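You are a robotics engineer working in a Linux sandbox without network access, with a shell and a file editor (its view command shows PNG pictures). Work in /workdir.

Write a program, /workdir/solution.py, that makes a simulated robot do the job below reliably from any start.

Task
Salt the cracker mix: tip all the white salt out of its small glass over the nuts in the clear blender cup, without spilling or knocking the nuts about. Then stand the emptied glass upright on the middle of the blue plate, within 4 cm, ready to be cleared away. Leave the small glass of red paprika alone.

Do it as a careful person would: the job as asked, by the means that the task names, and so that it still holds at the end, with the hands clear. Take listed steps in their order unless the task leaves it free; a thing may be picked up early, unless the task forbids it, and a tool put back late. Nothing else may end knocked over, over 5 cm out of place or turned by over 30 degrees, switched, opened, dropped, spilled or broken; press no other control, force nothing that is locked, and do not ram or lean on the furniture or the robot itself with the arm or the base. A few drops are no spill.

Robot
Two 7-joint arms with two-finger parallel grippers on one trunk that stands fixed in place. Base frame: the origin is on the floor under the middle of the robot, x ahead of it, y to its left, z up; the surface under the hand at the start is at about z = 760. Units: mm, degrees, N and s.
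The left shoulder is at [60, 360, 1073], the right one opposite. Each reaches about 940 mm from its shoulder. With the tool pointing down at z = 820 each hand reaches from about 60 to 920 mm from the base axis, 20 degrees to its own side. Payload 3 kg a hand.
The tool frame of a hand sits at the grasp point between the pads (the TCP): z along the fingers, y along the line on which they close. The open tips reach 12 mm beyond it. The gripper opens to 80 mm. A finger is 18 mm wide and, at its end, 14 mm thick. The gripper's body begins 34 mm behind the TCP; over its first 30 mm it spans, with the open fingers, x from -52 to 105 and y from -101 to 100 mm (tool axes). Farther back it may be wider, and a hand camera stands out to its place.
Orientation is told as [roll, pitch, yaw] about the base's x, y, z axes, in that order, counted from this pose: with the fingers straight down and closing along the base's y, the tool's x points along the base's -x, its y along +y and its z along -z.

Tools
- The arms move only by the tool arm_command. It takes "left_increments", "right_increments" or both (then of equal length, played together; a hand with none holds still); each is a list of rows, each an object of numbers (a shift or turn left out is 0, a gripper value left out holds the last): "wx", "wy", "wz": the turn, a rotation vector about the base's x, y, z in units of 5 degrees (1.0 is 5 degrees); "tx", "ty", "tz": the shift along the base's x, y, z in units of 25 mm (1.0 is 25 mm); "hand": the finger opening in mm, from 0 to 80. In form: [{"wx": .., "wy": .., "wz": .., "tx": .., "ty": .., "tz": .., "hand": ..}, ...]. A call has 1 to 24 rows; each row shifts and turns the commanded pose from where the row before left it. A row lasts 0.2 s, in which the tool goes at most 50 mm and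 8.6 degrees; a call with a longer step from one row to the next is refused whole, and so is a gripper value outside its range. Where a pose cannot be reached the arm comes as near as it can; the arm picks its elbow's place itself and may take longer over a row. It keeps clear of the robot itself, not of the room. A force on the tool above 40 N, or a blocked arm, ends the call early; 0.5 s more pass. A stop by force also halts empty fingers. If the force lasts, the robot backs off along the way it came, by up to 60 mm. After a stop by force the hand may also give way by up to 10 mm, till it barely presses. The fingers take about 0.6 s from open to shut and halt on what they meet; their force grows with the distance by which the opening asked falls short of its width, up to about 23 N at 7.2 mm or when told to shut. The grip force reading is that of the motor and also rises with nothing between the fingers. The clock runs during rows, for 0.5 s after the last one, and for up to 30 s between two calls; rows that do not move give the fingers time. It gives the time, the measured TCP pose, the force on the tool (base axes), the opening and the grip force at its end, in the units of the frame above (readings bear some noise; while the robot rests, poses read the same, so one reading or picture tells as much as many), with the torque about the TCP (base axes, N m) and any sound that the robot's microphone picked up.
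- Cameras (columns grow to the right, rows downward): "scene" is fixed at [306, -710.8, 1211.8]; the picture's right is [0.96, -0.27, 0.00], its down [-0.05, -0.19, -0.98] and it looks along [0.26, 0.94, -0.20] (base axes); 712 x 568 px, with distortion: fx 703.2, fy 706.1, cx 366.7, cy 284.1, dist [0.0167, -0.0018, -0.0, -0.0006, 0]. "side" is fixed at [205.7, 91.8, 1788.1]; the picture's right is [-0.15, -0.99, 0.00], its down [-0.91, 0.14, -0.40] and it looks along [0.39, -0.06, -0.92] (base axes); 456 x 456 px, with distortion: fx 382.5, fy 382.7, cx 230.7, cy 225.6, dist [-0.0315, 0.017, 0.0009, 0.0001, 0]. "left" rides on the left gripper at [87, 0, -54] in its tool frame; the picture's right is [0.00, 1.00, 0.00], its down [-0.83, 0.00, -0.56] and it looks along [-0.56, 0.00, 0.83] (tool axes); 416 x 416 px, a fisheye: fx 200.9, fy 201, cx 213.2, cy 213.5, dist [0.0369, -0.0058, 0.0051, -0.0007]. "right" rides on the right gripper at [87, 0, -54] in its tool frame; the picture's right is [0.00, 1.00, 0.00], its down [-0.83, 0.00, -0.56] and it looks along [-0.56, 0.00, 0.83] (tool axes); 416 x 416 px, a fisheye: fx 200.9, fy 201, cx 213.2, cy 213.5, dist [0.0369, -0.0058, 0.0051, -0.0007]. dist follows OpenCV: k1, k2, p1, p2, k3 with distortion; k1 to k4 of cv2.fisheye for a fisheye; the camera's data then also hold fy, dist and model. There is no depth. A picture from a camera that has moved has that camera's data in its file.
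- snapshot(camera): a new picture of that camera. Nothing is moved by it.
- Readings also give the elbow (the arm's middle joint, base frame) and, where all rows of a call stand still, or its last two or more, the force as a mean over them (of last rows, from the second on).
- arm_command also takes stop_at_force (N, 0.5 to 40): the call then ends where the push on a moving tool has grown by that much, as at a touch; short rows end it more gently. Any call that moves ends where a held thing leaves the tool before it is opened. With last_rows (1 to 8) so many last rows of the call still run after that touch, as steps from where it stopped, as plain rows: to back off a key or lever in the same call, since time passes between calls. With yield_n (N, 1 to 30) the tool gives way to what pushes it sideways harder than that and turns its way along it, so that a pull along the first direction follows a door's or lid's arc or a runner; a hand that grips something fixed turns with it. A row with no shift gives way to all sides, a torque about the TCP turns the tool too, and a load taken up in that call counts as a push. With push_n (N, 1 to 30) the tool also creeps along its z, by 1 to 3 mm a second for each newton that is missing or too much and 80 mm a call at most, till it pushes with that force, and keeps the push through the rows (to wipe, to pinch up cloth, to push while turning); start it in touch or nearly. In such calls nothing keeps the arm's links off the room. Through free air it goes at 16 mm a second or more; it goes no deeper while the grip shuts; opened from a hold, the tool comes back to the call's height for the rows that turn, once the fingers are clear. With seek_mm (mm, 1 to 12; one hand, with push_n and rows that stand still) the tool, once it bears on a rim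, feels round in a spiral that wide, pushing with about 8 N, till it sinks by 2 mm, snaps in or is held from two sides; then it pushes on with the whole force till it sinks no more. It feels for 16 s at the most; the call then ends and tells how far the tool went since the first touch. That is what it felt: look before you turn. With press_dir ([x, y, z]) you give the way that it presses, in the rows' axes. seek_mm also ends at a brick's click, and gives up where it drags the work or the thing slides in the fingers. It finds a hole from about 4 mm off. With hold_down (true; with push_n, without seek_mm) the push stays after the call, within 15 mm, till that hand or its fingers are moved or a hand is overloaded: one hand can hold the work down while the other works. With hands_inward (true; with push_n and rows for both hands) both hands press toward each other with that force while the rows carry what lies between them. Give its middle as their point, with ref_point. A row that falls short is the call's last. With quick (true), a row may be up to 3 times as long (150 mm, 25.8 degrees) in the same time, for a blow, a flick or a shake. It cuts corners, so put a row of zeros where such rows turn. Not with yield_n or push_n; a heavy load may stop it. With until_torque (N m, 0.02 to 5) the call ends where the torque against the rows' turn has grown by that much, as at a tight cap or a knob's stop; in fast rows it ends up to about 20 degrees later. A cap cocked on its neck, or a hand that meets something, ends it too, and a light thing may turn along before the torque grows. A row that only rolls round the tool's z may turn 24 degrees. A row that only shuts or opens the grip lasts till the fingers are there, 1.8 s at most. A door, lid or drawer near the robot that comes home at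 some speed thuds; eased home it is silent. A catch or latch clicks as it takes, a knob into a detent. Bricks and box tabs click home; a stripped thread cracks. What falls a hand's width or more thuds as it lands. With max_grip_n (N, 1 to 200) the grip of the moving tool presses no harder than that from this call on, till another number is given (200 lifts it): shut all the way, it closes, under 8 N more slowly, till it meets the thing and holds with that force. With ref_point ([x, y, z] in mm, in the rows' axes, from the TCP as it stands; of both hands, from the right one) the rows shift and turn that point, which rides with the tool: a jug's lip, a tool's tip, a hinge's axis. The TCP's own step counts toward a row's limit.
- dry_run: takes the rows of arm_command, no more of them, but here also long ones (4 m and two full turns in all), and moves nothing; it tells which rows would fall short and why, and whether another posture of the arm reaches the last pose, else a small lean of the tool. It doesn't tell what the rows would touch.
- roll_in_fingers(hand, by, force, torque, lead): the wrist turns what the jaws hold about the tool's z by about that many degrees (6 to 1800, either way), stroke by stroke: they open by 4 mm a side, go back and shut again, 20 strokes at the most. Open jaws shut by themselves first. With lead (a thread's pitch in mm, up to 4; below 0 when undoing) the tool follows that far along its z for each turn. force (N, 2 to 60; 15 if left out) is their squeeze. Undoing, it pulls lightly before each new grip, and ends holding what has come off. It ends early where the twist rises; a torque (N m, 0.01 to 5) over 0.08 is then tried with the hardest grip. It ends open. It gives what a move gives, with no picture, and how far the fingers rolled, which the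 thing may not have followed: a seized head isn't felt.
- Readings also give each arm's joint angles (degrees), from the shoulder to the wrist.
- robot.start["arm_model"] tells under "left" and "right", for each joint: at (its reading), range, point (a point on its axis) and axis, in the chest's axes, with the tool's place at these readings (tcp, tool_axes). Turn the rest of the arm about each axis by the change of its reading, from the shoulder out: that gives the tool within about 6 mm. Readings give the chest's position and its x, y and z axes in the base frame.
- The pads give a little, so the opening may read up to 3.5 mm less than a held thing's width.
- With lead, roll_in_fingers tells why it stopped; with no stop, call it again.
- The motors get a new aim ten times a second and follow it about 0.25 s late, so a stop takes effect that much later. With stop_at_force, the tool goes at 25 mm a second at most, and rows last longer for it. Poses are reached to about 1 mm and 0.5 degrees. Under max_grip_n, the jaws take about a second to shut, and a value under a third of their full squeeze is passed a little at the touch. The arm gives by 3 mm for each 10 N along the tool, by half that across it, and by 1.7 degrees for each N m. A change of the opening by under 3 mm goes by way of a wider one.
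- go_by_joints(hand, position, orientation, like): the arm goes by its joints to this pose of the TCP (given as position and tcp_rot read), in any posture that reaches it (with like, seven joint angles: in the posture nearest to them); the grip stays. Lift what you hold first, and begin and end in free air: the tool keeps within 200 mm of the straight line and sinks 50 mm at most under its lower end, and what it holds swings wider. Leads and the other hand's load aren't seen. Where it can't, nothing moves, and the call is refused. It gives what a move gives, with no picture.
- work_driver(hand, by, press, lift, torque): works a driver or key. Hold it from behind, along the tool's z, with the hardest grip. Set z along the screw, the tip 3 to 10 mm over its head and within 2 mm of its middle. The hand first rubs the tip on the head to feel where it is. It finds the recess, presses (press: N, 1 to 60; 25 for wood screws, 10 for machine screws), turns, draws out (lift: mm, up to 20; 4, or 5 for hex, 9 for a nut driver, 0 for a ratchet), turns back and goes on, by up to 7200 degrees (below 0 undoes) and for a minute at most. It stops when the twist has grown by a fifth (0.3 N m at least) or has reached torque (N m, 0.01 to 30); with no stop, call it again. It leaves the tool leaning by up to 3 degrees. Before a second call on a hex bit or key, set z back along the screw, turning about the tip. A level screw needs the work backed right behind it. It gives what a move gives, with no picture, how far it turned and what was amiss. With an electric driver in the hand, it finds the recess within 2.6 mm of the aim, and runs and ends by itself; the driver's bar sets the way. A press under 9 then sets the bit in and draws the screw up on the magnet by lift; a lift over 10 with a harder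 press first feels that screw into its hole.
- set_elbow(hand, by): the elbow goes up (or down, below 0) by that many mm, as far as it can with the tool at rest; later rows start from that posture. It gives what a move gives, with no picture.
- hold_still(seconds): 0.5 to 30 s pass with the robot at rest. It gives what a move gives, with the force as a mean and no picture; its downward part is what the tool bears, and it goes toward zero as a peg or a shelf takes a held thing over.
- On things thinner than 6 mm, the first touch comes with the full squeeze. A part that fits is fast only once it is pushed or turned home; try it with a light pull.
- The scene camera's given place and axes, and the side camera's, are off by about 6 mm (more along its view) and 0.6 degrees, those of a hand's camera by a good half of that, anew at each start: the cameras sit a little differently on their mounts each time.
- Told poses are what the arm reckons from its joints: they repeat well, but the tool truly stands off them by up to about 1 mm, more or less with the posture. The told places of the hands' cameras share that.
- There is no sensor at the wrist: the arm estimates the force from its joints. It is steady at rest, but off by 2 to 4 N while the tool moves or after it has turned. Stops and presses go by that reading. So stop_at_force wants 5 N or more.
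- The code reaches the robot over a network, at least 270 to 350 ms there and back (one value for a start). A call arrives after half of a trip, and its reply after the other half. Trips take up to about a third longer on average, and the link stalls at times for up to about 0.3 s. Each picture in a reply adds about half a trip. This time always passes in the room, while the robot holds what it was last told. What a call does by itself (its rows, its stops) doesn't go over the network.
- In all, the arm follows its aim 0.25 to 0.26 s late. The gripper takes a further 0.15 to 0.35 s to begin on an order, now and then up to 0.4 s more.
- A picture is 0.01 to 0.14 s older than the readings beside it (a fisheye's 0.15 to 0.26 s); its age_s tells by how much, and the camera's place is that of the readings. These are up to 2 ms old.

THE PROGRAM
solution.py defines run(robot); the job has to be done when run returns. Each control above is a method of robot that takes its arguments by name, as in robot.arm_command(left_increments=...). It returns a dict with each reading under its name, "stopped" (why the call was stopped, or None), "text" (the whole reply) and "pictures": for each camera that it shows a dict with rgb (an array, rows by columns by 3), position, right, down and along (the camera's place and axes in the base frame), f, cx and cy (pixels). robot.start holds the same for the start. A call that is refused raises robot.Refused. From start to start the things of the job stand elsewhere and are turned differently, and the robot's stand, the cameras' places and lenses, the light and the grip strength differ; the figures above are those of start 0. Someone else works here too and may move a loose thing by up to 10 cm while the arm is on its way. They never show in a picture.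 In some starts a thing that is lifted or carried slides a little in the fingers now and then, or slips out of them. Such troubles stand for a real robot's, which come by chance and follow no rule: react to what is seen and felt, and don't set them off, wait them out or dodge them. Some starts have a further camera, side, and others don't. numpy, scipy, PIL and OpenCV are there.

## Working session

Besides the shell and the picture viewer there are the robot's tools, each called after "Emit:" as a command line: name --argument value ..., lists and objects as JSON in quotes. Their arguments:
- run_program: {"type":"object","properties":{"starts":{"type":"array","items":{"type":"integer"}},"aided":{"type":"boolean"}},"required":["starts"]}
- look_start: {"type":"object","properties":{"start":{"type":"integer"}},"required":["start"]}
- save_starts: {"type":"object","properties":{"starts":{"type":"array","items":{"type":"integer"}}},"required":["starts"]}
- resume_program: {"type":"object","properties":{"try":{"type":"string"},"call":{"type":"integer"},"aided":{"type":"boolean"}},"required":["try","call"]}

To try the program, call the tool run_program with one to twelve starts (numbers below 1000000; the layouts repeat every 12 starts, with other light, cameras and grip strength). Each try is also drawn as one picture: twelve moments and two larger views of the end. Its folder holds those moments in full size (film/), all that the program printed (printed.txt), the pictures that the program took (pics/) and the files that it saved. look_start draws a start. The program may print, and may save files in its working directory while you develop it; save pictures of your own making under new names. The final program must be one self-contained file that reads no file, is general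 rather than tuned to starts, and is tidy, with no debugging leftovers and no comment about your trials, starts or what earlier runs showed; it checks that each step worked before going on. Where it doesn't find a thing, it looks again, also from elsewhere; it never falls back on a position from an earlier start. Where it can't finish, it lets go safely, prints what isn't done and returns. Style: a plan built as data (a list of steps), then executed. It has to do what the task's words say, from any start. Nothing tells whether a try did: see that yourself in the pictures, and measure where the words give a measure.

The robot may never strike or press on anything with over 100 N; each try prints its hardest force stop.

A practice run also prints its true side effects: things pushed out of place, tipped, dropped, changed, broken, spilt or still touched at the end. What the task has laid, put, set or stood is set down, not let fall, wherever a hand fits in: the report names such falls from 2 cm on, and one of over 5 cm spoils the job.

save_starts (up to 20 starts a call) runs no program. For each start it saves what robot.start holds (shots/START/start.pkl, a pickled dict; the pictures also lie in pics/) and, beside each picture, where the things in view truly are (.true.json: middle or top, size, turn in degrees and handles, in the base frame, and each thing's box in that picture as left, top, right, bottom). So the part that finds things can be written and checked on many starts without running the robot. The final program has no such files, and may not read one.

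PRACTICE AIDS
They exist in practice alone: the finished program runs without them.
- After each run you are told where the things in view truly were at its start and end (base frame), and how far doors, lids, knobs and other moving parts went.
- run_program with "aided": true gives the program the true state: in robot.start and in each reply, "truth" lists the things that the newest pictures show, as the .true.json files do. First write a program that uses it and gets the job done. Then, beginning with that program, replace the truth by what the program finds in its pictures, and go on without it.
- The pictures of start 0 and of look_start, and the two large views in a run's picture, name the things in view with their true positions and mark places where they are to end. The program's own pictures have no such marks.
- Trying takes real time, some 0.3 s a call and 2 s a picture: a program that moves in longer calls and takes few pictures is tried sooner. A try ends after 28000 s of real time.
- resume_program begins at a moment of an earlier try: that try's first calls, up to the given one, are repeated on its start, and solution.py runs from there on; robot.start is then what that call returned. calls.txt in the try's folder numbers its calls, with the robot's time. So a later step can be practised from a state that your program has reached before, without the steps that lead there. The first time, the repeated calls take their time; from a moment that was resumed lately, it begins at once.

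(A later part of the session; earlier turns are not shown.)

Emit:
run_program --starts '[36,37,38,39,40,41,42,43,44,45,46,47]'

```text
start 36: the program ran to its end; ended at 66 s after 31 calls; force stops 0; side effects: none; picture: runs/005_start36/film.png
truly, at the start (base frame, mm): salt glass middle [731.0, 79.0, 816.0], turned -10.0 degrees; blender cup middle [748.0, -49.0, 838.0], turned -90.0 degrees; side plate top [448.0, 185.0, 766.0], turned 20.0 degrees; macadamia nut middle [754.0, -86.0, 871.0], turned 177.0 degrees; macadamia nut middle [718.0, -47.0, 867.0], turned 6.0 degrees; macadamia nut middle [720.0, -71.0, 861.0], turned 117.0 degrees; macadamia nut middle [738.0, -82.0, 862.0], turned 95.0 degrees; macadamia nut middle [732.0, -61.0, 859.0], turned 166.0 degrees; macadamia nut middle [724.0, -31.0, 865.0], turned 160.0 degrees; macadamia nut middle [774.0, -81.0, 870.0], turned 39.0 degrees
truly, at the end (base frame, mm): salt glass middle [449.0, 185.0, 794.0], turned -23.0 degrees; blender cup middle [748.0, -49.0, 838.0], turned -90.0 degrees; side plate top [448.0, 185.0, 766.0], turned 20.0 degrees; side plate middle [448.0, 185.0, 770.0], turned 20.0 degrees; blender beater middle [660.0, 370.0, 788.0], turned to -0.0 degrees (shut 0.0, open 360.0); black blender lid middle [660.0, 370.0, 783.0], turned -70.0 degrees; macadamia nut middle [724.0, -30.0, 865.0], turned 160.0 degrees; macadamia nut middle [736.0, -18.0, 861.0], turned 24.0 degrees; macadamia nut middle [718.0, -47.0, 866.0], turned 6.0 degrees; macadamia nut middle [753.0, -14.0, 864.0], turned 174.0 degrees; macadamia nut middle [741.0, -44.0, 860.0], turned 30.0 degrees; macadamia nut middle [720.0, -71.0, 860.0], turned 117.0 degrees; macadamia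 nut middle [732.0, -62.0, 859.0], turned 166.0 degrees; macadamia nut middle [758.0, -33.0, 860.0], turned 39.0 degrees; macadamia nut middle [772.0, -19.0, 861.0], turned -33.0 degrees; macadamia nut middle [759.0, -47.0, 857.0], turned 49.0 degrees
truly, parts that move: blender beater turns from 0 (shut) to 360 (open) degrees: -0 at the start, -0 to -0 on the way, -0 at the end; blender switch turns from 0 (shut) to 60 (open) degrees: 0 at the start, 0 to 0 on the way, 0 at the end; pulse button slides from 0 (shut) to 3 (open) mm: -0 at the start, -0 to -0 on the way, -0 at the end
Done: the salt is on the nuts, and its glass stands on the middle of the plate.

start 37: the program ran to its end; ended at 67 s after 31 calls; force stops 0; side effects: none; picture: runs/005_start37/film.png
truly, at the start (base frame, mm): salt glass middle [746.0, 39.0, 816.0], turned 167.0 degrees; blender cup middle [798.0, -49.0, 838.0], turned -90.0 degrees; side plate top [511.0, -88.0, 766.0], turned 5.0 degrees
truly, at the end (base frame, mm): salt glass middle [512.0, -90.0, 794.0], turned 138.0 degrees; blender cup middle [798.0, -49.0, 838.0], turned -90.0 degrees; side plate top [511.0, -88.0, 766.0], turned 5.0 degrees; side plate middle [511.0, -88.0, 770.0], turned 5.0 degrees; macadamia nut middle [768.0, -47.0, 866.0], turned 6.0 degrees; macadamia nut middle [770.0, -71.0, 860.0], turned 117.0 degrees; macadamia nut middle [774.0, -30.0, 865.0], turned 160.0 degrees; macadamia nut middle [782.0, -62.0, 859.0], turned 166.0 degrees; macadamia nut middle [788.0, -82.0, 862.0], turned 95.0 degrees; macadamia nut middle [786.0, -18.0, 861.0], turned 24.0 degrees; macadamia nut middle [791.0, -44.0, 860.0], turned 30.0 degrees; macadamia nut middle [792.0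, -27.0, 854.0], turned 9.0 degrees; macadamia nut middle [804.0, -86.0, 871.0], turned 177.0 degrees; macadamia nut middle [803.0, -66.0, 862.0], turned 26.0 degrees; macadamia nut middle [803.0, -14.0, 864.0], turned 174.0 degrees; macadamia nut middle [808.0, -33.0, 860.0], turned 38.0 degrees
Done: the salt is on the nuts, and its glass stands on the middle of the plate.

start 38: the program ran to its end; ended at 70 s after 31 calls; force stops 0; side effects: none; picture: runs/005_start38/film.png
truly, at the start (base frame, mm): salt glass middle [881.0, 53.0, 816.0], turned 34.0 degrees; blender cup middle [798.0, -49.0, 838.0], turned -90.0 degrees; side plate top [477.0, 379.0, 766.0], turned 82.0 degrees; macadamia nut middle [768.0, -47.0, 867.0], turned 6.0 degrees; macadamia nut middle [770.0, -71.0, 861.0], turned 117.0 degrees; macadamia nut middle [788.0, -82.0, 862.0], turned 95.0 degrees; macadamia nut middle [804.0, -86.0, 871.0], turned 177.0 degrees; macadamia nut middle [774.0, -31.0, 865.0], turned 160.0 degrees; macadamia nut middle [782.0, -61.0, 859.0], turned 166.0 degrees; macadamia nut middle [802.0, -66.0, 862.0], turned 25.0 degrees; macadamia nut middle [791.0, -44.0, 860.0], turned 30.0 degrees; macadamia nut middle [824.0, -81.0, 870.0], turned 39.0 degrees; macadamia nut middle [786.0, -18.0, 861.0], turned 24.0 degrees; macadamia nut middle [822.0, -60.0, 868.0], turned -2.0 degrees
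truly, at the end (base frame, mm): salt glass middle [478.0, 381.0, 794.0], turned 59.0 degrees; blender cup middle [798.0, -49.0, 838.0], turned -90.0 degrees; side plate top [477.0, 379.0, 766.0], turned 82.0 degrees; side plate middle [477.0, 379.0, 770.0], turned 82.0 degrees; blender beater middle [710.0, 370.0, 788.0], turned to -0.0 degrees (shut 0.0, open 360.0); black blender lid middle [710.0, 370.0, 783.0], turned -70.0 degrees; wooden spatula middle [670.0, 640.0, 766.0], turned -82.0 degrees; pulse button middle [817.0, 483.0, 804.0], slid to -0.0 (shut 0.0, open 3.0); blender switch middle [809.0, 527.0, 804.0], turned to 0.0 degrees (shut 0.0, open 60.0); macadamia nut middle [768.0, -47.0, 866.0], turned 6.0 degrees; macadamia nut middle [770.0, -71.0, 860.0], turned 117.0 degrees; macadamia nut middle [788.0, -82.0, 862.0], turned 96.0 degrees; macadamia nut middle [804.0, -86.0, 871.0], turned 178.0 degrees; macadamia nut middle [774.0, -30.0, 865.0], turned 160.0 degrees; macadamia nut middle [782.0, -62.0, 859.0], turned 166.0 degrees; macadamia nut middle [803.0, -66.0, 862.0], turned 26.0 degrees
truly, parts that move: blender beater turns from 0 (shut) to 360 (open) degrees: -0 at the start, -0 to -0 on the way, -0 at the end; pulse button slides from 0 (shut) to 3 (open) mm: -0 at the start, -0 to -0 on the way, -0 at the end; blender switch turns from 0 (shut) to 60 (open) degrees: 0 at the start, 0 to 0 on the way, 0 at the end
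Done: the salt is on the nuts, and its glass stands on the middle of the plate.

start 39: the program ran to its end; ended at 66 s after 31 calls; force stops 0; side effects: none; picture: runs/005_start39/film.png
truly, at the start (base frame, mm): salt glass middle [823.0, -56.0, 816.0], turned -26.0 degrees; blender cup middle [798.0, -149.0, 838.0], turned -90.0 degrees; side plate top [443.0, 107.0, 766.0], turned -157.0 degrees; blender beater middle [710.0, 270.0, 788.0], turned to -0.0 degrees (shut 0.0, open 360.0); black blender lid middle [710.0, 270.0, 783.0], turned -70.0 degrees
truly, at the end (base frame, mm): salt glass middle [444.0, 98.0, 794.0], turned -29.0 degrees; blender cup middle [798.0, -149.0, 838.0], turned -90.0 degrees; side plate top [443.0, 107.0, 766.0], turned -157.0 degrees; side plate middle [443.0, 107.0, 770.0], turned -157.0 degrees; blender beater middle [710.0, 270.0, 788.0], turned to -0.0 degrees (shut 0.0, open 360.0); black blender lid middle [710.0, 270.0, 783.0], turned -70.0 degrees; macadamia nut middle [774.0, -130.0, 865.0], turned 161.0 degrees; macadamia nut middle [786.0, -117.0, 860.0], turned 24.0 degrees; macadamia nut middle [768.0, -146.0, 866.0], turned 6.0 degrees; macadamia nut middle [763.0, -158.0, 858.0], turned 13.0 degrees; macadamia nut middle [769.0, -152.0, 848.0], turned 174.0 degrees; macadamia nut middle [803.0, -114.0, 864.0], turned 174.0 degrees; macadamia nut middle [792.0, -127.0, 853.0], turned 10.0 degrees
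truly, parts that move: blender beater turns from 0 (shut) to 360 (open) degrees: -0 at the start, -0 to -0 on the way, -0 at the end
Done: the salt is on the nuts, and its glass stands on the middle of the plate.

start 40: the program ran to its end; ended at 81 s after 42 calls; force stops 0; side effects: none; picture: runs/005_start40/film.png
truly, at the start (base frame, mm): salt glass middle [878.0, -9.0, 816.0], turned -146.0 degrees; blender cup middle [848.0, -99.0, 838.0], turned -90.0 degrees; side plate top [502.0, -38.0, 766.0], turned 175.0 degrees; macadamia nut middle [820.0, -121.0, 861.0], turned 117.0 degrees; macadamia nut middle [818.0, -97.0, 867.0], turned 6.0 degrees; macadamia nut middle [838.0, -131.0, 862.0], turned 95.0 degrees; macadamia nut middle [854.0, -136.0, 871.0], turned 177.0 degrees; macadamia nut middle [832.0, -111.0, 859.0], turned 166.0 degrees; macadamia nut middle [824.0, -81.0, 865.0], turned 160.0 degrees; macadamia nut middle [831.0, -126.0, 846.0], turned -126.0 degrees; macadamia nut middle [852.0, -116.0, 862.0], turned 25.0 degrees; macadamia nut middle [841.0, -94.0, 860.0], turned 30.0 degrees; macadamia nut middle [874.0, -130.0, 870.0], turned 39.0 degrees; macadamia nut middle [863.0, -133.0, 855.0], turned 1.0 degrees; macadamia nut middle [872.0, -110.0, 868.0], turned -2.0 degrees; macadamia nut middle [836.0, -67.0, 861.0], turned 24.0 degrees
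truly, at the end (base frame, mm): salt glass middle [879.0, -10.0, 816.0], turned -146.0 degrees; blender cup middle [848.0, -99.0, 838.0], turned -90.0 degrees; side plate top [502.0, -38.0, 766.0], turned 175.0 degrees; macadamia nut middle [853.0, -64.0, 864.0], turned 174.0 degrees; macadamia nut middle [872.0, -69.0, 861.0], turned -33.0 degrees; macadamia nut middle [836.0, -67.0, 861.0], turned 24.0 degrees; macadamia nut middle [860.0, -69.0, 850.0], turned -136.0 degrees; macadamia nut middle [858.0, -82.0, 860.0], turned 38.0 degrees; macadamia nut middle [886.0, -86.0, 864.0], turned 121.0 degrees; macadamia nut middle [824.0, -80.0, 865.0], turned 160.0 degrees; macadamia nut middle [871.0, -93.0, 868.0], turned -2.0 degrees; macadamia nut middle [842.0, -77.0, 853.0], turned 9.0 degrees; macadamia nut middle [874.0, -84.0, 852.0], turned -76.0 degrees; macadamia nut middle [841.0, -94.0, 860.0], turned 30.0 degrees; macadamia nut middle [859.0, -97.0, 857.0], turned 50.0 degrees; macadamia nut middle [818.0, -97.0, 866.0], turned 6.0 degrees
Setback at 'carry the glass to the plate': stopped in row 6 (left hand): the arm was blocked (upper arm on something outside); the commanded pose is now the measured one
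Setback at 'carry the glass to the plate': stopped in row 1 (left hand): the arm was blocked; the commanded pose is now the measured one
Setback at 'carry the glass to the plate': stopped in row 1 (left hand): the arm was blocked (upper arm on something outside); the commanded pose is now the measured one
Setback at 'carry the glass to the plate': stopped in row 2 (left hand): the arm was blocked (upper arm on something outside); the commanded pose is now the measured one
Setback at 'carry the glass to the plate': stopped in row 2 (left hand): the arm was blocked; the commanded pose is now the measured one
Setback at 'carry the glass to the plate': stopped in row 1 (left hand): the arm was blocked (upper arm on something outside); the commanded pose is now the measured one
Setback at 'carry the glass to the plate': stopped in row 2 (left hand): the arm was blocked (upper arm on something outside); the commanded pose is now the measured one
Setback at 'carry the glass to the plate': stopped in row 2 (left hand): the arm was blocked; the commanded pose is now the measured one
Not done: stand the glass on the plate

start 41: the program ran to its end; ended at 67 s after 31 calls; force stops 0; side effects: none; picture: runs/005_start41/film.png
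truly, at the start (base frame, mm): salt glass middle [734.0, 40.0, 816.0], turned 102.0 degrees; blender cup middle [798.0, -99.0, 838.0], turned -90.0 degrees; side plate top [454.0, 132.0, 766.0], turned -21.0 degrees; macadamia nut middle [770.0, -121.0, 861.0], turned 117.0 degrees; macadamia nut middle [768.0, -97.0, 867.0], turned 6.0 degrees; macadamia nut middle [788.0, -131.0, 862.0], turned 95.0 degrees; macadamia nut middle [804.0, -136.0, 871.0], turned 177.0 degrees; macadamia nut middle [782.0, -111.0, 859.0], turned 166.0 degrees; macadamia nut middle [774.0, -81.0, 865.0], turned 160.0 degrees; macadamia nut middle [802.0, -116.0, 862.0], turned 25.0 degrees; macadamia nut middle [824.0, -130.0, 870.0], turned 39.0 degrees; macadamia nut middle [791.0, -94.0, 860.0], turned 30.0 degrees; macadamia nut middle [822.0, -110.0, 868.0], turned -2.0 degrees; macadamia nut middle [786.0, -67.0, 861.0], turned 24.0 degrees; macadamia nut middle [821.0, -93.0, 868.0], turned -2.0 degrees; macadamia nut middle [809.0, -97.0, 857.0], turned 50.0 degrees
truly, at the end (base frame, mm): salt glass middle [456.0, 131.0, 794.0], turned 86.0 degrees; blender cup middle [798.0, -99.0, 838.0], turned -90.0 degrees; side plate top [454.0, 132.0, 766.0], turned -21.0 degrees; side plate middle [454.0, 132.0, 770.0], turned -21.0 degrees; blender beater middle [710.0, 320.0, 788.0], turned to -0.0 degrees (shut 0.0, open 360.0); black blender lid middle [710.0, 320.0, 783.0], turned -70.0 degrees; macadamia nut middle [770.0, -121.0, 860.0], turned 117.0 degrees; macadamia nut middle [768.0, -96.0, 866.0], turned 7.0 degrees; macadamia nut middle [788.0, -132.0, 862.0], turned 99.0 degrees; macadamia nut middle [804.0, -136.0, 871.0], turned 179.0 degrees; macadamia nut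 middle [782.0, -112.0, 859.0], turned 165.0 degrees; macadamia nut middle [774.0, -80.0, 865.0], turned 161.0 degrees; macadamia nut middle [803.0, -117.0, 862.0], turned 31.0 degrees; macadamia nut middle [824.0, -130.0, 870.0], turned 41.0 degrees; macadamia nut middle [791.0, -94.0, 860.0], turned 30.0 degrees; macadamia nut middle [822.0, -110.0, 868.0], turned -2.0 degrees
truly, parts that move: blender beater turns from 0 (shut) to 360 (open) degrees: -0 at the start, -0 to -0 on the way, -0 at the end
Done: the salt is on the nuts, and its glass stands on the middle of the plate.

start 42: the program ran to its end; ended at 82 s after 40 calls; force stops 0; side effects: none; picture: runs/005_start42/film.png
truly, at the start (base frame, mm): salt glass middle [891.0, 40.0, 816.0], turned 109.0 degrees; blender cup middle [848.0, -99.0, 838.0], turned -90.0 degrees; side plate top [545.0, -51.0, 766.0], turned 111.0 degrees
truly, at the end (base frame, mm): salt glass middle [892.0, 37.0, 816.0], turned 105.0 degrees; blender cup middle [848.0, -99.0, 838.0], turned -90.0 degrees; side plate top [545.0, -51.0, 766.0], turned 111.0 degrees; macadamia nut middle [853.0, -64.0, 864.0], turned 174.0 degrees; macadamia nut middle [872.0, -69.0, 861.0], turned -33.0 degrees; macadamia nut middle [836.0, -67.0, 860.0], turned 24.0 degrees; macadamia nut middle [860.0, -69.0, 850.0], turned -136.0 degrees; macadamia nut middle [885.0, -86.0, 864.0], turned 121.0 degrees; macadamia nut middle [858.0, -82.0, 860.0], turned 38.0 degrees; macadamia nut middle [824.0, -80.0, 865.0], turned 161.0 degrees; macadamia nut middle [842.0, -77.0, 853.0], turned 10.0 degrees; macadamia nut middle [871.0, -93.0, 868.0], turned -2.0 degrees; macadamia nut middle [874.0, -84.0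, 852.0], turned -76.0 degrees; pepper piece middle [851.0, -77.0, 839.0], turned -166.0 degrees; macadamia nut middle [841.0, -94.0, 860.0], turned 30.0 degrees; macadamia nut middle [859.0, -97.0, 857.0], turned 50.0 degrees
Setback at 'turn the glass upright': the arm fell short of its pose
Setback at 'carry the glass to the plate': stopped in row 9 (left hand): the arm was blocked (upper arm on something outside); the commanded pose is now the measured one
Setback at 'carry the glass to the plate': stopped in row 2 (left hand): the arm was blocked; the commanded pose is now the measured one
Setback at 'carry the glass to the plate': stopped in row 2 (left hand): the arm was blocked; the commanded pose is now the measured one
Setback at 'carry the glass to the plate': stopped in row 2 (left hand): the arm was blocked; the commanded pose is now the measured one
Setback at 'carry the glass to the plate': stopped in row 2 (left hand): the arm was blocked (upper arm on something outside); the commanded pose is now the measured one
Setback at 'carry the glass to the plate': stopped in row 2 (left hand): the arm was blocked; the commanded pose is now the measured one
Setback at 'carry the glass to the plate': stopped in row 2 (left hand): the arm was blocked; the commanded pose is now the measured one
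Not done: stand the glass on the plate

start 43: the program ran to its end; ended at 65 s after 31 calls; force stops 0; side effects: none; picture: runs/005_start43/film.png
truly, at the start (base frame, mm): salt glass middle [723.0, -22.0, 816.0], turned -51.0 degrees; blender cup middle [798.0, -149.0, 838.0], turned -90.0 degrees; side plate top [520.0, -109.0, 766.0], turned 91.0 degrees
truly, at the end (base frame, mm): salt glass middle [520.0, -109.0, 794.0], turned -77.0 degrees; blender cup middle [798.0, -149.0, 838.0], turned -90.0 degrees; side plate top [520.0, -109.0, 766.0], turned 91.0 degrees; side plate middle [520.0, -109.0, 770.0], turned 91.0 degrees; macadamia nut middle [768.0, -147.0, 866.0], turned 6.0 degrees; macadamia nut middle [774.0, -130.0, 865.0], turned 161.0 degrees; macadamia nut middle [769.0, -152.0, 848.0], turned 174.0 degrees; macadamia nut middle [770.0, -171.0, 860.0], turned 117.0 degrees; macadamia nut middle [786.0, -118.0, 861.0], turned 24.0 degrees; macadamia nut middle [782.0, -162.0, 859.0], turned 166.0 degrees; macadamia nut middle [791.0, -144.0, 860.0], turned 30.0 degrees; macadamia nut middle [792.0, -127.0, 853.0], turned 10.0 degrees; macadamia nut middle [803.0, -114.0, 864.0], turned 174.0 degrees; macadamia nut middle [788.0, -182.0, 862.0], turned 100.0 degrees; macadamia nut middle [808.0, -133.0, 860.0], turned 38.0 degrees; macadamia nut middle [803.0, -166.0, 862.0], turned 26.0 degrees
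Done: the salt is on the nuts, and its glass stands on the middle of the plate.

start 44: the program ran to its end; ended at 68 s after 31 calls; force stops 0; side effects: none; picture: runs/005_start44/film.png
truly, at the start (base frame, mm): salt glass middle [796.0, -5.0, 816.0], turned 54.0 degrees; blender cup middle [798.0, -99.0, 838.0], turned -90.0 degrees; side plate top [512.0, 59.0, 766.0], turned -23.0 degrees; macadamia nut middle [770.0, -121.0, 861.0], turned 117.0 degrees; macadamia nut middle [768.0, -97.0, 867.0], turned 6.0 degrees
truly, at the end (base frame, mm): salt glass middle [512.0, 59.0, 794.0], turned 35.0 degrees; blender cup middle [798.0, -99.0, 838.0], turned -90.0 degrees; side plate top [512.0, 59.0, 766.0], turned -23.0 degrees; side plate middle [512.0, 59.0, 770.0], turned -23.0 degrees; macadamia nut middle [774.0, -80.0, 865.0], turned 160.0 degrees; macadamia nut middle [768.0, -97.0, 866.0], turned 6.0 degrees; macadamia nut middle [786.0, -67.0, 861.0], turned 24.0 degrees; macadamia nut middle [792.0, -77.0, 854.0], turned 9.0 degrees; macadamia nut middle [803.0, -64.0, 864.0], turned 174.0 degrees; macadamia nut middle [770.0, -121.0, 860.0], turned 117.0 degrees; macadamia nut middle [791.0, -94.0, 860.0], turned 29.0 degrees; macadamia nut middle [782.0, -111.0, 859.0], turned 166.0 degrees; blender beater middle [710.0, 320.0, 788.0], turned to -0.0 degrees (shut 0.0, open 360.0); black blender lid middle [710.0, 320.0, 783.0], turned -70.0 degrees; macadamia nut middle [808.0, -82.0, 860.0], turned 38.0 degrees; macadamia nut middle [822.0, -69.0, 861.0], turned -33.0 degrees
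truly, parts that move: blender beater turns from 0 (shut) to 360 (open) degrees: -0 at the start, -0 to -0 on the way, -0 at the end
Done: the salt is on the nuts, and its glass stands on the middle of the plate.

start 45: the program ran to its end; ended at 69 s after 31 calls; force stops 0; side effects: none; picture: runs/005_start45/film.png
truly, at the start (base frame, mm): salt glass middle [851.0, 32.0, 816.0], turned 52.0 degrees; blender cup middle [798.0, -99.0, 838.0], turned -90.0 degrees; side plate top [452.0, 58.0, 766.0], turned -107.0 degrees; macadamia nut middle [768.0, -97.0, 867.0], turned 6.0 degrees; macadamia nut middle [770.0, -121.0, 861.0], turned 117.0 degrees; macadamia nut middle [774.0, -81.0, 865.0], turned 160.0 degrees; macadamia nut middle [788.0, -132.0, 862.0], turned 95.0 degrees; macadamia nut middle [782.0, -111.0, 859.0], turned 166.0 degrees; macadamia nut middle [804.0, -136.0, 871.0], turned 177.0 degrees; macadamia nut middle [791.0, -94.0, 860.0], turned 30.0 degrees; macadamia nut middle [786.0, -68.0, 861.0], turned 24.0 degrees; macadamia nut middle [802.0, -116.0, 862.0], turned 25.0 degrees; macadamia nut middle [792.0, -77.0, 854.0], turned 9.0 degrees; macadamia nut middle [824.0, -131.0, 870.0], turned 39.0 degrees; macadamia nut middle [803.0, -64.0, 864.0], turned 174.0 degrees; macadamia nut middle [822.0, -110.0, 868.0], turned -2.0 degrees
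truly, at the end (base frame, mm): salt glass middle [456.0, 50.0, 794.0], turned 21.0 degrees; blender cup middle [798.0, -99.0, 838.0], turned -90.0 degrees; side plate top [452.0, 58.0, 766.0], turned -107.0 degrees; side plate middle [452.0, 58.0, 770.0], turned -107.0 degrees; macadamia nut middle [774.0, -81.0, 865.0], turned 160.0 degrees; macadamia nut middle [768.0, -97.0, 866.0], turned 6.0 degrees; macadamia nut middle [786.0, -68.0, 861.0], turned 24.0 degrees; macadamia nut middle [770.0, -121.0, 860.0], turned 117.0 degrees; macadamia nut middle [792.0, -77.0, 854.0], turned 9.0 degrees; blender beater middle [710.0, 320.0, 788.0], turned to -0.0 degrees (shut 0.0, open 360.0); macadamia nut middle [803.0, -64.0, 864.0], turned 174.0 degrees; black blender lid middle [710.0, 320.0, 783.0], turned -70.0 degrees; macadamia nut middle [791.0, -94.0, 860.0], turned 30.0 degrees; macadamia nut middle [782.0, -112.0, 859.0], turned 166.0 degrees; macadamia nut middle [808.0, -83.0, 860.0], turned 38.0 degrees; macadamia nut middle [788.0, -132.0, 862.0], turned 95.0 degrees
truly, parts that move: blender beater turns from 0 (shut) to 360 (open) degrees: -0 at the start, -0 to -0 on the way, -0 at the end
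Done: the salt is on the nuts, and its glass stands on the middle of the plate.

start 46: the program ran to its end; ended at 67 s after 31 calls; force stops 0; side effects: none; picture: runs/005_start46/film.png
truly, at the start (base frame, mm): salt glass middle [730.0, -2.0, 816.0], turned 128.0 degrees; blender cup middle [798.0, -149.0, 838.0], turned -90.0 degrees; side plate top [480.0, 180.0, 766.0], turned -95.0 degrees; macadamia nut middle [770.0, -171.0, 861.0], turned 117.0 degrees; macadamia nut middle [768.0, -147.0, 867.0], turned 6.0 degrees; macadamia nut middle [804.0, -186.0, 871.0], turned 177.0 degrees; macadamia nut middle [788.0, -182.0, 862.0], turned 95.0 degrees; macadamia nut middle [782.0, -161.0, 859.0], turned 166.0 degrees; macadamia nut middle [774.0, -131.0, 865.0], turned 160.0 degrees; macadamia nut middle [802.0, -166.0, 862.0], turned 25.0 degrees; macadamia nut middle [824.0, -181.0, 870.0], turned 39.0 degrees; macadamia nut middle [791.0, -144.0, 860.0], turned 30.0 degrees; macadamia nut middle [822.0, -160.0, 868.0], turned -2.0 degrees; macadamia nut middle [786.0, -118.0, 861.0], turned 24.0 degrees; macadamia nut middle [821.0, -143.0, 868.0], turned -2.0 degrees; macadamia nut middle [792.0, -127.0, 854.0], turned 9.0 degrees
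truly, at the end (base frame, mm): salt glass middle [477.0, 179.0, 794.0], turned 117.0 degrees; blender cup middle [798.0, -149.0, 838.0], turned -90.0 degrees; side plate top [480.0, 180.0, 766.0], turned -95.0 degrees; side plate middle [480.0, 180.0, 770.0], turned -95.0 degrees; blender beater middle [710.0, 270.0, 788.0], turned to -0.0 degrees (shut 0.0, open 360.0); black blender lid middle [710.0, 270.0, 783.0], turned -70.0 degrees; macadamia nut middle [770.0, -171.0, 860.0], turned 117.0 degrees; macadamia nut middle [768.0, -147.0, 866.0], turned 6.0 degrees; macadamia nut middle [804.0, -186.0, 871.0], turned 177.0 degrees; macadamia nut middle [788.0, -182.0, 862.0], turned 95.0 degrees; macadamia nut middle [782.0, -162.0, 859.0], turned 166.0 degrees; macadamia nut middle [774.0, -130.0, 865.0], turned 160.0 degrees; macadamia nut middle [803.0, -166.0, 862.0], turned 26.0 degrees; macadamia nut middle [823.0, -181.0, 870.0], turned 40.0 degrees; macadamia nut middle [791.0, -144.0, 860.0], turned 30.0 degrees; macadamia nut middle [822.0, -160.0, 868.0], turned -2.0 degrees
truly, parts that move: blender beater turns from 0 (shut) to 360 (open) degrees: -0 at the start, -0 to -0 on the way, -0 at the end
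Done: the salt is on the nuts, and its glass stands on the middle of the plate.

start 47: the program ran to its end; ended at 66 s after 31 calls; force stops 0; side effects: none; picture: runs/005_start47/film.png
truly, at the start (base frame, mm): salt glass middle [792.0, -58.0, 816.0], turned 155.0 degrees; blender cup middle [798.0, -149.0, 838.0], turned -90.0 degrees; side plate top [525.0, -162.0, 766.0], turned -4.0 degrees; macadamia nut middle [770.0, -171.0, 861.0], turned 117.0 degrees; macadamia nut middle [804.0, -186.0, 871.0], turned 177.0 degrees; macadamia nut middle [788.0, -182.0, 862.0], turned 95.0 degrees; macadamia nut middle [768.0, -147.0, 867.0], turned 6.0 degrees; macadamia nut middle [782.0, -161.0, 859.0], turned 166.0 degrees; macadamia nut middle [824.0, -181.0, 870.0], turned 39.0 degrees; macadamia nut middle [802.0, -166.0, 862.0], turned 25.0 degrees; macadamia nut middle [774.0, -131.0, 865.0], turned 160.0 degrees; macadamia nut middle [813.0, -183.0, 855.0], turned 1.0 degrees; macadamia nut middle [791.0, -144.0, 860.0], turned 30.0 degrees; macadamia nut middle [822.0, -160.0, 868.0], turned -2.0 degrees
truly, at the end (base frame, mm): salt glass middle [525.0, -162.0, 794.0], turned 124.0 degrees; blender cup middle [798.0, -149.0, 838.0], turned -90.0 degrees; side plate top [525.0, -162.0, 766.0], turned -4.0 degrees; side plate middle [525.0, -162.0, 770.0], turned -4.0 degrees; macadamia nut middle [768.0, -147.0, 866.0], turned 6.0 degrees; macadamia nut middle [774.0, -131.0, 865.0], turned 160.0 degrees; macadamia nut middle [770.0, -171.0, 860.0], turned 117.0 degrees; macadamia nut middle [782.0, -162.0, 859.0], turned 166.0 degrees; macadamia nut middle [786.0, -118.0, 861.0], turned 24.0 degrees; macadamia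 nut middle [788.0, -182.0, 862.0], turned 95.0 degrees; macadamia nut middle [791.0, -144.0, 860.0], turned 30.0 degrees; macadamia nut middle [792.0, -127.0, 853.0], turned 9.0 degrees; macadamia nut middle [803.0, -114.0, 864.0], turned 174.0 degrees; macadamia nut middle [803.0, -166.0, 862.0], turned 26.0 degrees; macadamia nut middle [804.0, -186.0, 871.0], turned 177.0 degrees; macadamia nut middle [808.0, -133.0, 860.0], turned 38.0 degrees
Done: the salt is on the nuts, and its glass stands on the middle of the plate.
```

```bash
cd /workdir && for s in 40 42; do cut -c1-200 runs/005_start$s/dbg.txt; echo; done; cat runs/005_start40/calls.txt | cut -c1-200 | sed -n 15,30p; for s in 28 30; do grep -E "^(tilt|pour|back|carry|near)" runs/004_start$s/dbg.txt | cut -c1-110; done
```

```text
find the blender cup and the salt glass ok  t 3.6 [743.4, 70.0, 1040.2] q [46, 26, -28, 100, 62, 33, 107] w 80.0 F [1.8, 1.2, 1.4]  {'blue ': [500, -38, 780], 'blend': [852, -101, 888], 'salt ': [877,
hover over the glass             ok  t 11.3 [867.1, 9.3, 935.2] q [24, 60, -9, 60, 95, 42, 72] w 57.9 F [3.6, -0.1, 0.4]  {'blue ': [500, -38, 780], 'blend': [850, -102, 888], 'salt ': [876, -10, 844]
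lower the hand beside the glass  ok  t 17.8 [859.9, 21.9, 838.3] q [23, 69, -8, 56, 101, 42, 64] w 57.9 F [-2.5, 0.7, 1.2]  {'blue ': [500, -38, 780], 'blend': [850, -102, 888], 'salt ': [877, -9, 844
put the fingers round the glass  ok  t 21.2 [876.1, -7.8, 829.5] q [24, 81, -10, 37, 96, 40, 75] w 57.9 F [1.1, 0.1, -0.4]  {'blue ': [500, -38, 780], 'blend': [850, -102, 888], 'salt ': [876, -8, 844
grip the glass                   ok  t 25.0 [876.3, -7.7, 829.6] q [24, 81, -10, 37, 96, 40, 75] w 38.7 F [0.7, -0.2, 0.8]  {'blue ': [500, -38, 780], 'blend': [850, -102, 888]} 
lift the glass                   ok  t 27.9 [868.9, 4.5, 954.2] q [25, 59, -9, 59, 93, 42, 75] w 38.7 F [2.3, 0.4, -1.0]  {'blue ': [500, -38, 780], 'blend': [850, -102, 888]} 
find the blender cup             ok  t 27.9 [868.9, 4.5, 954.2] q [25, 59, -9, 59, 93, 42, 75] w 38.7 F [2.3, 0.4, -1.0]  {'blue ': [500, -38, 780], 'blend': [850, -102, 888]} 
carry the glass to the cup       ok  t 29.7 [777.8, -24.9, 966.0] q [34, 42, -5, 83, 122, 20, 52] w 38.7 F [1.6, 0.0, -1.0]  {'blue ': [500, -38, 780], 'blend': [852, -101, 888]} 
tilt the glass over the cup      ok  t 33.9 [876.5, -83.6, 937.9] q [34, 83, -24, 24, 66, 28, 59] w 38.7 F [-1.8, 0.9, -1.3]  {'blue ': [500, -38, 780], 'blend': [850, -100, 888]} 
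tip the salt out                 ok  t 44.3 [857.4, -102.4, 932.9] q [15, 78, 40, 47, 15, 0, -37] w 38.7 F [-3.2, -0.5, -2.2]  {'blue ': [500, -38, 780], 'blend': [850, -100, 888]} 
turn the glass upright           ok  t 51.7 [777.0, -24.0, 964.7] q [-16, 82, 86, 81, 60, -28, 44] w 38.7 F [0.4, 0.0, -1.5]  {'blue ': [500, -38, 780], 'blend': [850, -100, 888]} 
find the blue plate              ok  t 51.7 [777.0, -24.0, 964.7] q [-16, 82, 86, 81, 60, -28, 44] w 38.7 F [0.4, 0.0, -1.5]  {'blue ': [500, -38, 780], 'blend': [850, -100, 888]} 
carry the glass to the plate     BAD t 54.5 [645.2, 26.3, 962.6] q [-40, 69, 84, 118, 63, -12, 47] w 38.7 F [2.3, -1.2, -2.2] stopped in row 6 ( {'blue ': [500, -38, 780], 'blend': [850, -100, 888]} [
get clear                        ok  t 54.5 [645.2, 26.3, 962.6] q [-40, 69, 84, 118, 63, -12, 47] w 38.7 F [2.3, -1.2, -2.2] stopped in row 6 ( {'blue ': [500, -38, 780], 'blend': [850, -100, 888]} [
find the blue plate              ok  t 54.5 [645.2, 26.3, 962.6] q [-40, 69, 84, 118, 63, -12, 47] w 38.7 F [2.3, -1.2, -2.2] stopped in row 6 ( {'blue ': [500, -38, 780], 'blend': [850, -100, 888]} [
carry the glass to the plate     BAD t 56.4 [644.2, 26.7, 961.5] q [-40, 69, 84, 118, 63, -12, 47] w 38.7 F [2.5, -0.2, -1.0] stopped in row 1 ( {'blue ': [500, -38, 780], 'blend': [850, -100, 888]} [
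get clear                        ok  t 56.4 [644.2, 26.7, 961.5] q [-40, 69, 84, 118, 63, -12, 47] w 38.7 F [2.5, -0.2, -1.0] stopped in row 1 ( {'blue ': [500, -38, 780], 'blend': [850, -100, 888]} [
find the blue plate              ok  t 56.4 [644.2, 26.7, 961.5] q [-40, 69, 84, 118, 63, -12, 47] w 38.7 F [2.5, -0.2, -1.0] stopped in row 1 ( {'blue ': [500, -38, 780], 'blend': [850, -100, 888]} [
carry the glass to the plate     BAD t 57.9 [643.1, 25.5, 961.0] q [-40, 68, 84, 118, 63, -12, 47] w 38.7 F [1.9, -0.5, -1.4] stopped in row 1 ( {'blue ': [500, -38, 780], 'blend': [850, -100, 888]} [
get clear                        ok  t 57.9 [643.1, 25.5, 961.0] q [-40, 68, 84, 118, 63, -12, 47] w 38.7 F [1.9, -0.5, -1.4] stopped in row 1 ( {'blue ': [500, -38, 780], 'blend': [850, -100, 888]} [
find the blue plate              ok  t 57.9 [643.1, 25.5, 961.0] q [-40, 68, 84, 118, 63, -12, 47] w 38.7 F [1.9, -0.5, -1.4] stopped in row 1 ( {'blue ': [500, -38, 780], 'blend': [850, -100, 888]} [
carry the glass to the plate     BAD t 59.2 [642.1, 24.9, 960.5] q [-40, 68, 84, 118, 63, -12, 47] w 38.7 F [2.0, -0.3, -1.7] stopped in row 2 ( {'blue ': [500, -38, 780], 'blend': [850, -100, 888]} [
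get clear                        ok  t 59.2 [642.1, 24.9, 960.5] q [-40, 68, 84, 118, 63, -12, 47] w 38.7 F [2.0, -0.3, -1.7] stopped in row 2 ( {'blue ': [500, -38, 780], 'blend': [850, -100, 888]} [
find the blue plate              ok  t 59.2 [642.1, 24.9, 960.5] q [-40, 68, 84, 118, 63, -12, 47] w 38.7 F [2.0, -0.3, -1.7] stopped in row 2 ( {'blue ': [500, -38, 780], 'blend': [850, -100, 888]} [
carry the glass to the plate     BAD t 60.6 [640.5, 24.1, 959.5] q [-40, 69, 84, 119, 63, -12, 47] w 38.7 F [1.9, -0.6, -2.2] stopped in row 2 ( {'blue ': [500, -38, 780], 'blend': [850, -100, 888]} [
get clear                        ok  t 60.6 [640.5, 24.1, 959.5] q [-40, 69, 84, 119, 63, -12, 47] w 38.7 F [1.9, -0.6, -2.2] stopped in row 2 ( {'blue ': [500, -38, 780], 'blend': [850, -100, 888]} [
find the blue plate              ok  t 60.6 [640.5, 24.1, 959.5] q [-40, 69, 84, 119, 63, -12, 47] w 38.7 F [1.9, -0.6, -2.2] stopped in row 2 ( {'blue ': [500, -38, 780], 'blend': [850, -100, 888]} [
carry the glass to the plate     BAD t 62.0 [639.4, 23.6, 959.0] q [-40, 68, 83, 119, 63, -12, 47] w 38.7 F [2.5, 1.0, -2.1] stopped in row 1 ( {'blue ': [500, -38, 780], 'blend': [850, -100, 888]} ['
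get clear                        ok  t 62.0 [639.4, 23.6, 959.0] q [-40, 68, 83, 119, 63, -12, 47] w 38.7 F [2.5, 1.0, -2.1] stopped in row 1 ( {'blue ': [500, -38, 780], 'blend': [850, -100, 888]} ['
find the blue plate              ok  t 62.0 [639.4, 23.6, 959.0] q [-40, 68, 83, 119, 63, -12, 47] w 38.7 F [2.5, 1.0, -2.1] stopped in row 1 ( {'blue ': [500, -38, 780], 'blend': [850, -100, 888]} ['
carry the glass to the plate     BAD t 63.4 [639.1, 23.6, 958.5] q [-40, 68, 83, 119, 63, -12, 47] w 38.7 F [2.7, 0.5, -2.3] stopped in row 2 ( {'blue ': [500, -38, 780], 'blend': [850, -100, 888]} ['
get clear                        ok  t 63.4 [639.1, 23.6, 958.5] q [-40, 68, 83, 119, 63, -12, 47] w 38.7 F [2.7, 0.5, -2.3] stopped in row 2 ( {'blue ': [500, -38, 780], 'blend': [850, -100, 888]} ['
find the blue plate              ok  t 63.4 [639.1, 23.6, 958.5] q [-40, 68, 83, 119, 63, -12, 47] w 38.7 F [2.7, 0.5, -2.3] stopped in row 2 ( {'blue ': [500, -38, 780], 'blend': [850, -100, 888]} ['
carry the glass to the plate     BAD t 64.9 [638.3, 23.1, 958.3] q [-40, 68, 83, 119, 63, -11, 47] w 38.7 F [1.2, 0.8, -1.9] stopped in row 2 ( {'blue ': [500, -38, 780], 'blend': [850, -100, 888]} ['
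get clear                        ok  t 64.9 [638.3, 23.1, 958.3] q [-40, 68, 83, 119, 63, -11, 47] w 38.7 F [1.2, 0.8, -1.9] stopped in row 2 ( {'blue ': [500, -38, 780], 'blend': [850, -100, 888]} ['
put the glass back               ok  t 80.4 [865.0, 14.6, 963.6] q [-3, 63, 41, 65, 46, 23, 83] w 67.8 F [-0.3, 1.4, 0.6]  {'blue ': [500, -38, 780], 'blend': [850, -100, 888]} ['hardest press of base

find the blender cup and the salt glass ok  t 3.6 [743.5, 69.9, 1039.9] q [46, 26, -28, 100, 61, 33, 107] w 80.1 F [-2.8, 1.0, 3.7]  {'blue ': [545, -50, 780], 'blend': [853, -102, 888], 'salt ': [892
hover over the glass             ok  t 10.4 [879.6, 57.0, 935.2] q [23, 58, -10, 64, 99, 38, 70] w 58.1 F [-4.1, 2.0, 0.8]  {'blue ': [545, -50, 780], 'blend': [852, -102, 888], 'salt ': [891, 41, 844
lower the hand beside the glass  ok  t 16.8 [871.1, 70.7, 837.4] q [21, 66, -8, 61, 106, 39, 60] w 58.1 F [1.1, -1.6, 1.9]  {'blue ': [545, -50, 780], 'blend': [852, -102, 888], 'salt ': [891, 40, 844
put the fingers round the glass  ok  t 20.2 [890.6, 40.7, 829.8] q [23, 76, -10, 46, 102, 36, 69] w 58.1 F [0.2, 1.1, -1.4]  {'blue ': [545, -50, 780], 'blend': [852, -102, 888], 'salt ': [891, 41, 84
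grip the glass                   ok  t 23.2 [890.6, 40.8, 829.9] q [23, 76, -9, 46, 102, 36, 69] w 38.8 F [0.6, 0.9, -1.8]  {'blue ': [545, -50, 780], 'blend': [852, -102, 888]} 
lift the glass                   ok  t 26.1 [881.2, 52.7, 955.2] q [25, 57, -12, 64, 99, 39, 73] w 38.8 F [0.3, -0.1, -0.4]  {'blue ': [545, -50, 780], 'blend': [852, -102, 888]} 
find the blender cup             ok  t 26.1 [881.2, 52.7, 955.2] q [25, 57, -12, 64, 99, 39, 73] w 38.8 F [0.3, -0.1, -0.4]  {'blue ': [545, -50, 780], 'blend': [852, -102, 888]} 
carry the glass to the cup       ok  t 28.1 [778.9, -25.4, 964.3] q [34, 42, -6, 83, 122, 20, 53] w 38.8 F [-0.8, 2.9, -1.6]  {'blue ': [545, -50, 780], 'blend': [852, -101, 888]} 
tilt the glass over the cup      ok  t 32.5 [876.3, -83.9, 939.0] q [34, 84, -27, 23, 68, 29, 60] w 38.8 F [0.5, 1.3, -3.0]  {'blue ': [545, -50, 780], 'blend': [850, -101, 888]} 
tip the salt out                 ok  t 43.4 [860.5, -104.2, 937.3] q [12, 82, 45, 45, -9, 1, -17] w 37.4 F [4.6, -0.1, -5.5]  {'blue ': [545, -50, 780], 'blend': [850, -101, 888]} 
turn the glass upright           BAD t 47.3 [825.5, -72.8, 947.5] q [7, 63, 36, 72, 7, -2, 25] w 37.4 F [3.1, 0.0, -3.7]  {'blue ': [545, -50, 780], 'blend': [850, -101, 888]} 
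get clear                        ok  t 51.8 [826.0, -72.6, 999.7] q [9, 59, 40, 68, 56, -2, 87] w 37.4 F [0.1, 1.7, -1.9]  {'blue ': [545, -50, 780], 'blend': [850, -101, 888]} 
find the blue plate              ok  t 51.8 [826.0, -72.6, 999.7] q [9, 59, 40, 68, 56, -2, 87] w 37.4 F [0.1, 1.7, -1.9]  {'blue ': [545, -50, 780], 'blend': [850, -101, 888]} 
carry the glass to the plate     BAD t 55.4 [621.6, 17.0, 964.1] q [-41, 58, 78, 121, 59, 2, 55] w 37.4 F [-0.3, 1.1, -0.5] stopped in row 9 ( {'blue ': [545, -50, 780], 'blend': [850, -101, 888]} ['t
get clear                        ok  t 55.4 [621.6, 17.0, 964.1] q [-41, 58, 78, 121, 59, 2, 55] w 37.4 F [-0.3, 1.1, -0.5] stopped in row 9 ( {'blue ': [545, -50, 780], 'blend': [850, -101, 888]} ['t
find the blue plate              ok  t 55.4 [621.6, 17.0, 964.1] q [-41, 58, 78, 121, 59, 2, 55] w 37.4 F [-0.3, 1.1, -0.5] stopped in row 9 ( {'blue ': [545, -50, 780], 'blend': [850, -101, 888]} ['t
carry the glass to the plate     BAD t 57.0 [615.3, 19.3, 963.3] q [-42, 56, 78, 123, 59, 4, 55] w 37.4 F [-0.1, 0.1, -0.8] stopped in row 2 ( {'blue ': [545, -50, 780], 'blend': [850, -101, 888]} ['t
get clear                        ok  t 57.0 [615.3, 19.3, 963.3] q [-42, 56, 78, 123, 59, 4, 55] w 37.4 F [-0.1, 0.1, -0.8] stopped in row 2 ( {'blue ': [545, -50, 780], 'blend': [850, -101, 888]} ['t
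find the blue plate              ok  t 57.0 [615.3, 19.3, 963.3] q [-42, 56, 78, 123, 59, 4, 55] w 37.4 F [-0.1, 0.1, -0.8] stopped in row 2 ( {'blue ': [545, -50, 780], 'blend': [850, -101, 888]} ['t
carry the glass to the plate     BAD t 58.3 [614.3, 18.9, 963.0] q [-42, 56, 78, 123, 59, 4, 55] w 37.4 F [-0.1, -0.5, -0.7] stopped in row 2 ( {'blue ': [545, -50, 780], 'blend': [850, -101, 888]} ['
get clear                        ok  t 58.3 [614.3, 18.9, 963.0] q [-42, 56, 78, 123, 59, 4, 55] w 37.4 F [-0.1, -0.5, -0.7] stopped in row 2 ( {'blue ': [545, -50, 780], 'blend': [850, -101, 888]} ['
find the blue plate              ok  t 58.3 [614.3, 18.9, 963.0] q [-42, 56, 78, 123, 59, 4, 55] w 37.4 F [-0.1, -0.5, -0.7] stopped in row 2 ( {'blue ': [545, -50, 780], 'blend': [850, -101, 888]} ['
carry the glass to the plate     BAD t 59.8 [612.9, 18.5, 962.5] q [-42, 56, 78, 123, 58, 4, 55] w 37.4 F [0.3, -1.2, -0.7] stopped in row 2 ( {'blue ': [545, -50, 780], 'blend': [850, -101, 888]} ['t
get clear                        ok  t 59.8 [612.9, 18.5, 962.5] q [-42, 56, 78, 123, 58, 4, 55] w 37.4 F [0.3, -1.2, -0.7] stopped in row 2 ( {'blue ': [545, -50, 780], 'blend': [850, -101, 888]} ['t
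find the blue plate              ok  t 59.8 [612.9, 18.5, 962.5] q [-42, 56, 78, 123, 58, 4, 55] w 37.4 F [0.3, -1.2, -0.7] stopped in row 2 ( {'blue ': [545, -50, 780], 'blend': [850, -101, 888]} ['t
carry the glass to the plate     BAD t 61.2 [610.7, 17.7, 962.3] q [-42, 56, 78, 123, 59, 4, 55] w 37.4 F [-0.2, -0.8, -1.2] stopped in row 2 ( {'blue ': [545, -50, 780], 'blend': [850, -101, 888]} ['
get clear                        ok  t 61.2 [610.7, 17.7, 962.3] q [-42, 56, 78, 123, 59, 4, 55] w 37.4 F [-0.2, -0.8, -1.2] stopped in row 2 ( {'blue ': [545, -50, 780], 'blend': [850, -101, 888]} ['
find the blue plate              ok  t 61.2 [610.7, 17.7, 962.3] q [-42, 56, 78, 123, 59, 4, 55] w 37.4 F [-0.2, -0.8, -1.2] stopped in row 2 ( {'blue ': [545, -50, 780], 'blend': [850, -101, 888]} ['
carry the glass to the plate     BAD t 62.6 [609.4, 17.1, 962.0] q [-42, 56, 78, 123, 59, 4, 55] w 37.4 F [-0.8, 0.3, -2.1] stopped in row 2 ( {'blue ': [545, -50, 780], 'blend': [850, -101, 888]} ['t
get clear                        ok  t 62.6 [609.4, 17.1, 962.0] q [-42, 56, 78, 123, 59, 4, 55] w 37.4 F [-0.8, 0.3, -2.1] stopped in row 2 ( {'blue ': [545, -50, 780], 'blend': [850, -101, 888]} ['t
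find the blue plate              ok  t 62.6 [609.4, 17.1, 962.0] q [-42, 56, 78, 123, 59, 4, 55] w 37.4 F [-0.8, 0.3, -2.1] stopped in row 2 ( {'blue ': [545, -50, 780], 'blend': [850, -101, 888]} ['t
carry the glass to the plate     BAD t 64.1 [607.8, 16.6, 962.0] q [-42, 56, 78, 123, 59, 4, 55] w 37.4 F [-0.8, 0.7, -1.9] stopped in row 2 ( {'blue ': [545, -50, 780], 'blend': [850, -101, 888]} ['t
get clear                        ok  t 64.1 [607.8, 16.6, 962.0] q [-42, 56, 78, 123, 59, 4, 55] w 37.4 F [-0.8, 0.7, -1.9] stopped in row 2 ( {'blue ': [545, -50, 780], 'blend': [850, -101, 888]} ['t
put the glass back               ok  t 82.0 [876.8, 60.2, 964.3] q [-7, 61, 43, 69, 48, 16, 84] w 68.2 F [1.7, 0.4, -1.3]  {'blue ': [545, -50, 780], 'blend': [850, -101, 888]} ['hardest press of base

15 34.2 s snapshot
16 37.2 s arm_command
17 42.5 s arm_command
18 44.3 s hold_still
19 50.1 s arm_command
20 51.7 s arm_command
21 52.1 s snapshot
22 52.6 s dry_run
23 54.5 s arm_command
24 54.9 s dry_run
25 56.4 s arm_command
26 56.8 s dry_run
27 57.9 s arm_command
28 58.2 s dry_run
29 59.2 s arm_command
30 59.6 s dry_run
near t 21.7 [776.0, -23.0, 964.7] q [30, 42, -1, 84, 122, 19, 50] w 39.0 29.2 F [-0.2, -1.0, 1.6] None [] []
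tilt t 25.8 [871.8, -82.5, 938.0] q [36, 76, -20, 36, 70, 25, 51] w 39.0 29.3 F [-0.7, -0.1, 2.4] None [] []
tilt2 t 28.4 [871.0, -92.8, 935.9] q [36, 80, -21, 29, 63, 26, 24] w 39.0 29.1 F [0.5, 0.4, 1.7] None [] []
pour t 34.3 [853.2, -101.8, 931.4] q [34, 73, -3, 40, 86, 13, -67] w 39.0 28.9 F [0.2, 0.1, -0.5] None [] []
back t 42.0 [774.2, -23.3, 965.6] q [30, 41, -1, 84, 122, 18, 50] w 39.0 29.3 F [0.7, -0.1, 2.0] None [] []
carry t 44.4 [495.8, 93.0, 965.0] q [19, 4, -3, 142, 92, 60, 38] w 38.7 28.7 F [0.4, -1.8, 0.7] None [] []
near t 49.5 [501.9, -37.5, 816.5] q [28, 33, 4, 124, 112, 53, 23] w 38.6 28.7 F [-0.3, -0.5, 2.0] None [] []
near t 20.2 [774.4, -22.9, 964.4] q [31, 42, -2, 84, 123, 20, 50] w 38.8 44.0 F [0.3, -0.7, -0.7] None [] []
tilt t 24.1 [872.9, -82.4, 939.7] q [36, 76, -22, 35, 70, 26, 52] w 38.8 43.6 F [-1.2, -1.8, -1.0] None [] []
tilt2 t 26.8 [870.3, -92.9, 935.0] q [36, 80, -21, 29, 65, 26, 22] w 38.8 44.3 F [0.3, -1.6, -1.8] None [] []
pour t 32.4 [855.5, -100.3, 931.8] q [33, 73, -1, 40, 78, 13, -59] w 38.8 43.7 F [0.4, -2.0, -0.4] None [] []
pour t 33.4 [854.3, -100.1, 931.9] q [34, 73, -3, 40, 86, 13, -67] w 38.8 43.4 F [0.5, -2.0, -1.5] None [] []
back t 41.3 [774.9, -23.3, 965.7] q [30, 41, -1, 84, 123, 19, 49] w 38.8 43.8 F [-0.1, -1.8, -1.0] None [] []
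carry t 43.7 [533.9, 79.3, 964.7] q [20, 9, -3, 135, 93, 58, 40] w 38.8 43.7 F [0.5, -0.1, -0.8] None [] []
near t 48.5 [545.4, -50.3, 816.4] q [28, 37, 3, 116, 110, 52, 27] w 38.8 44.1 F [1.0, -1.2, 0.5] None [] []
```

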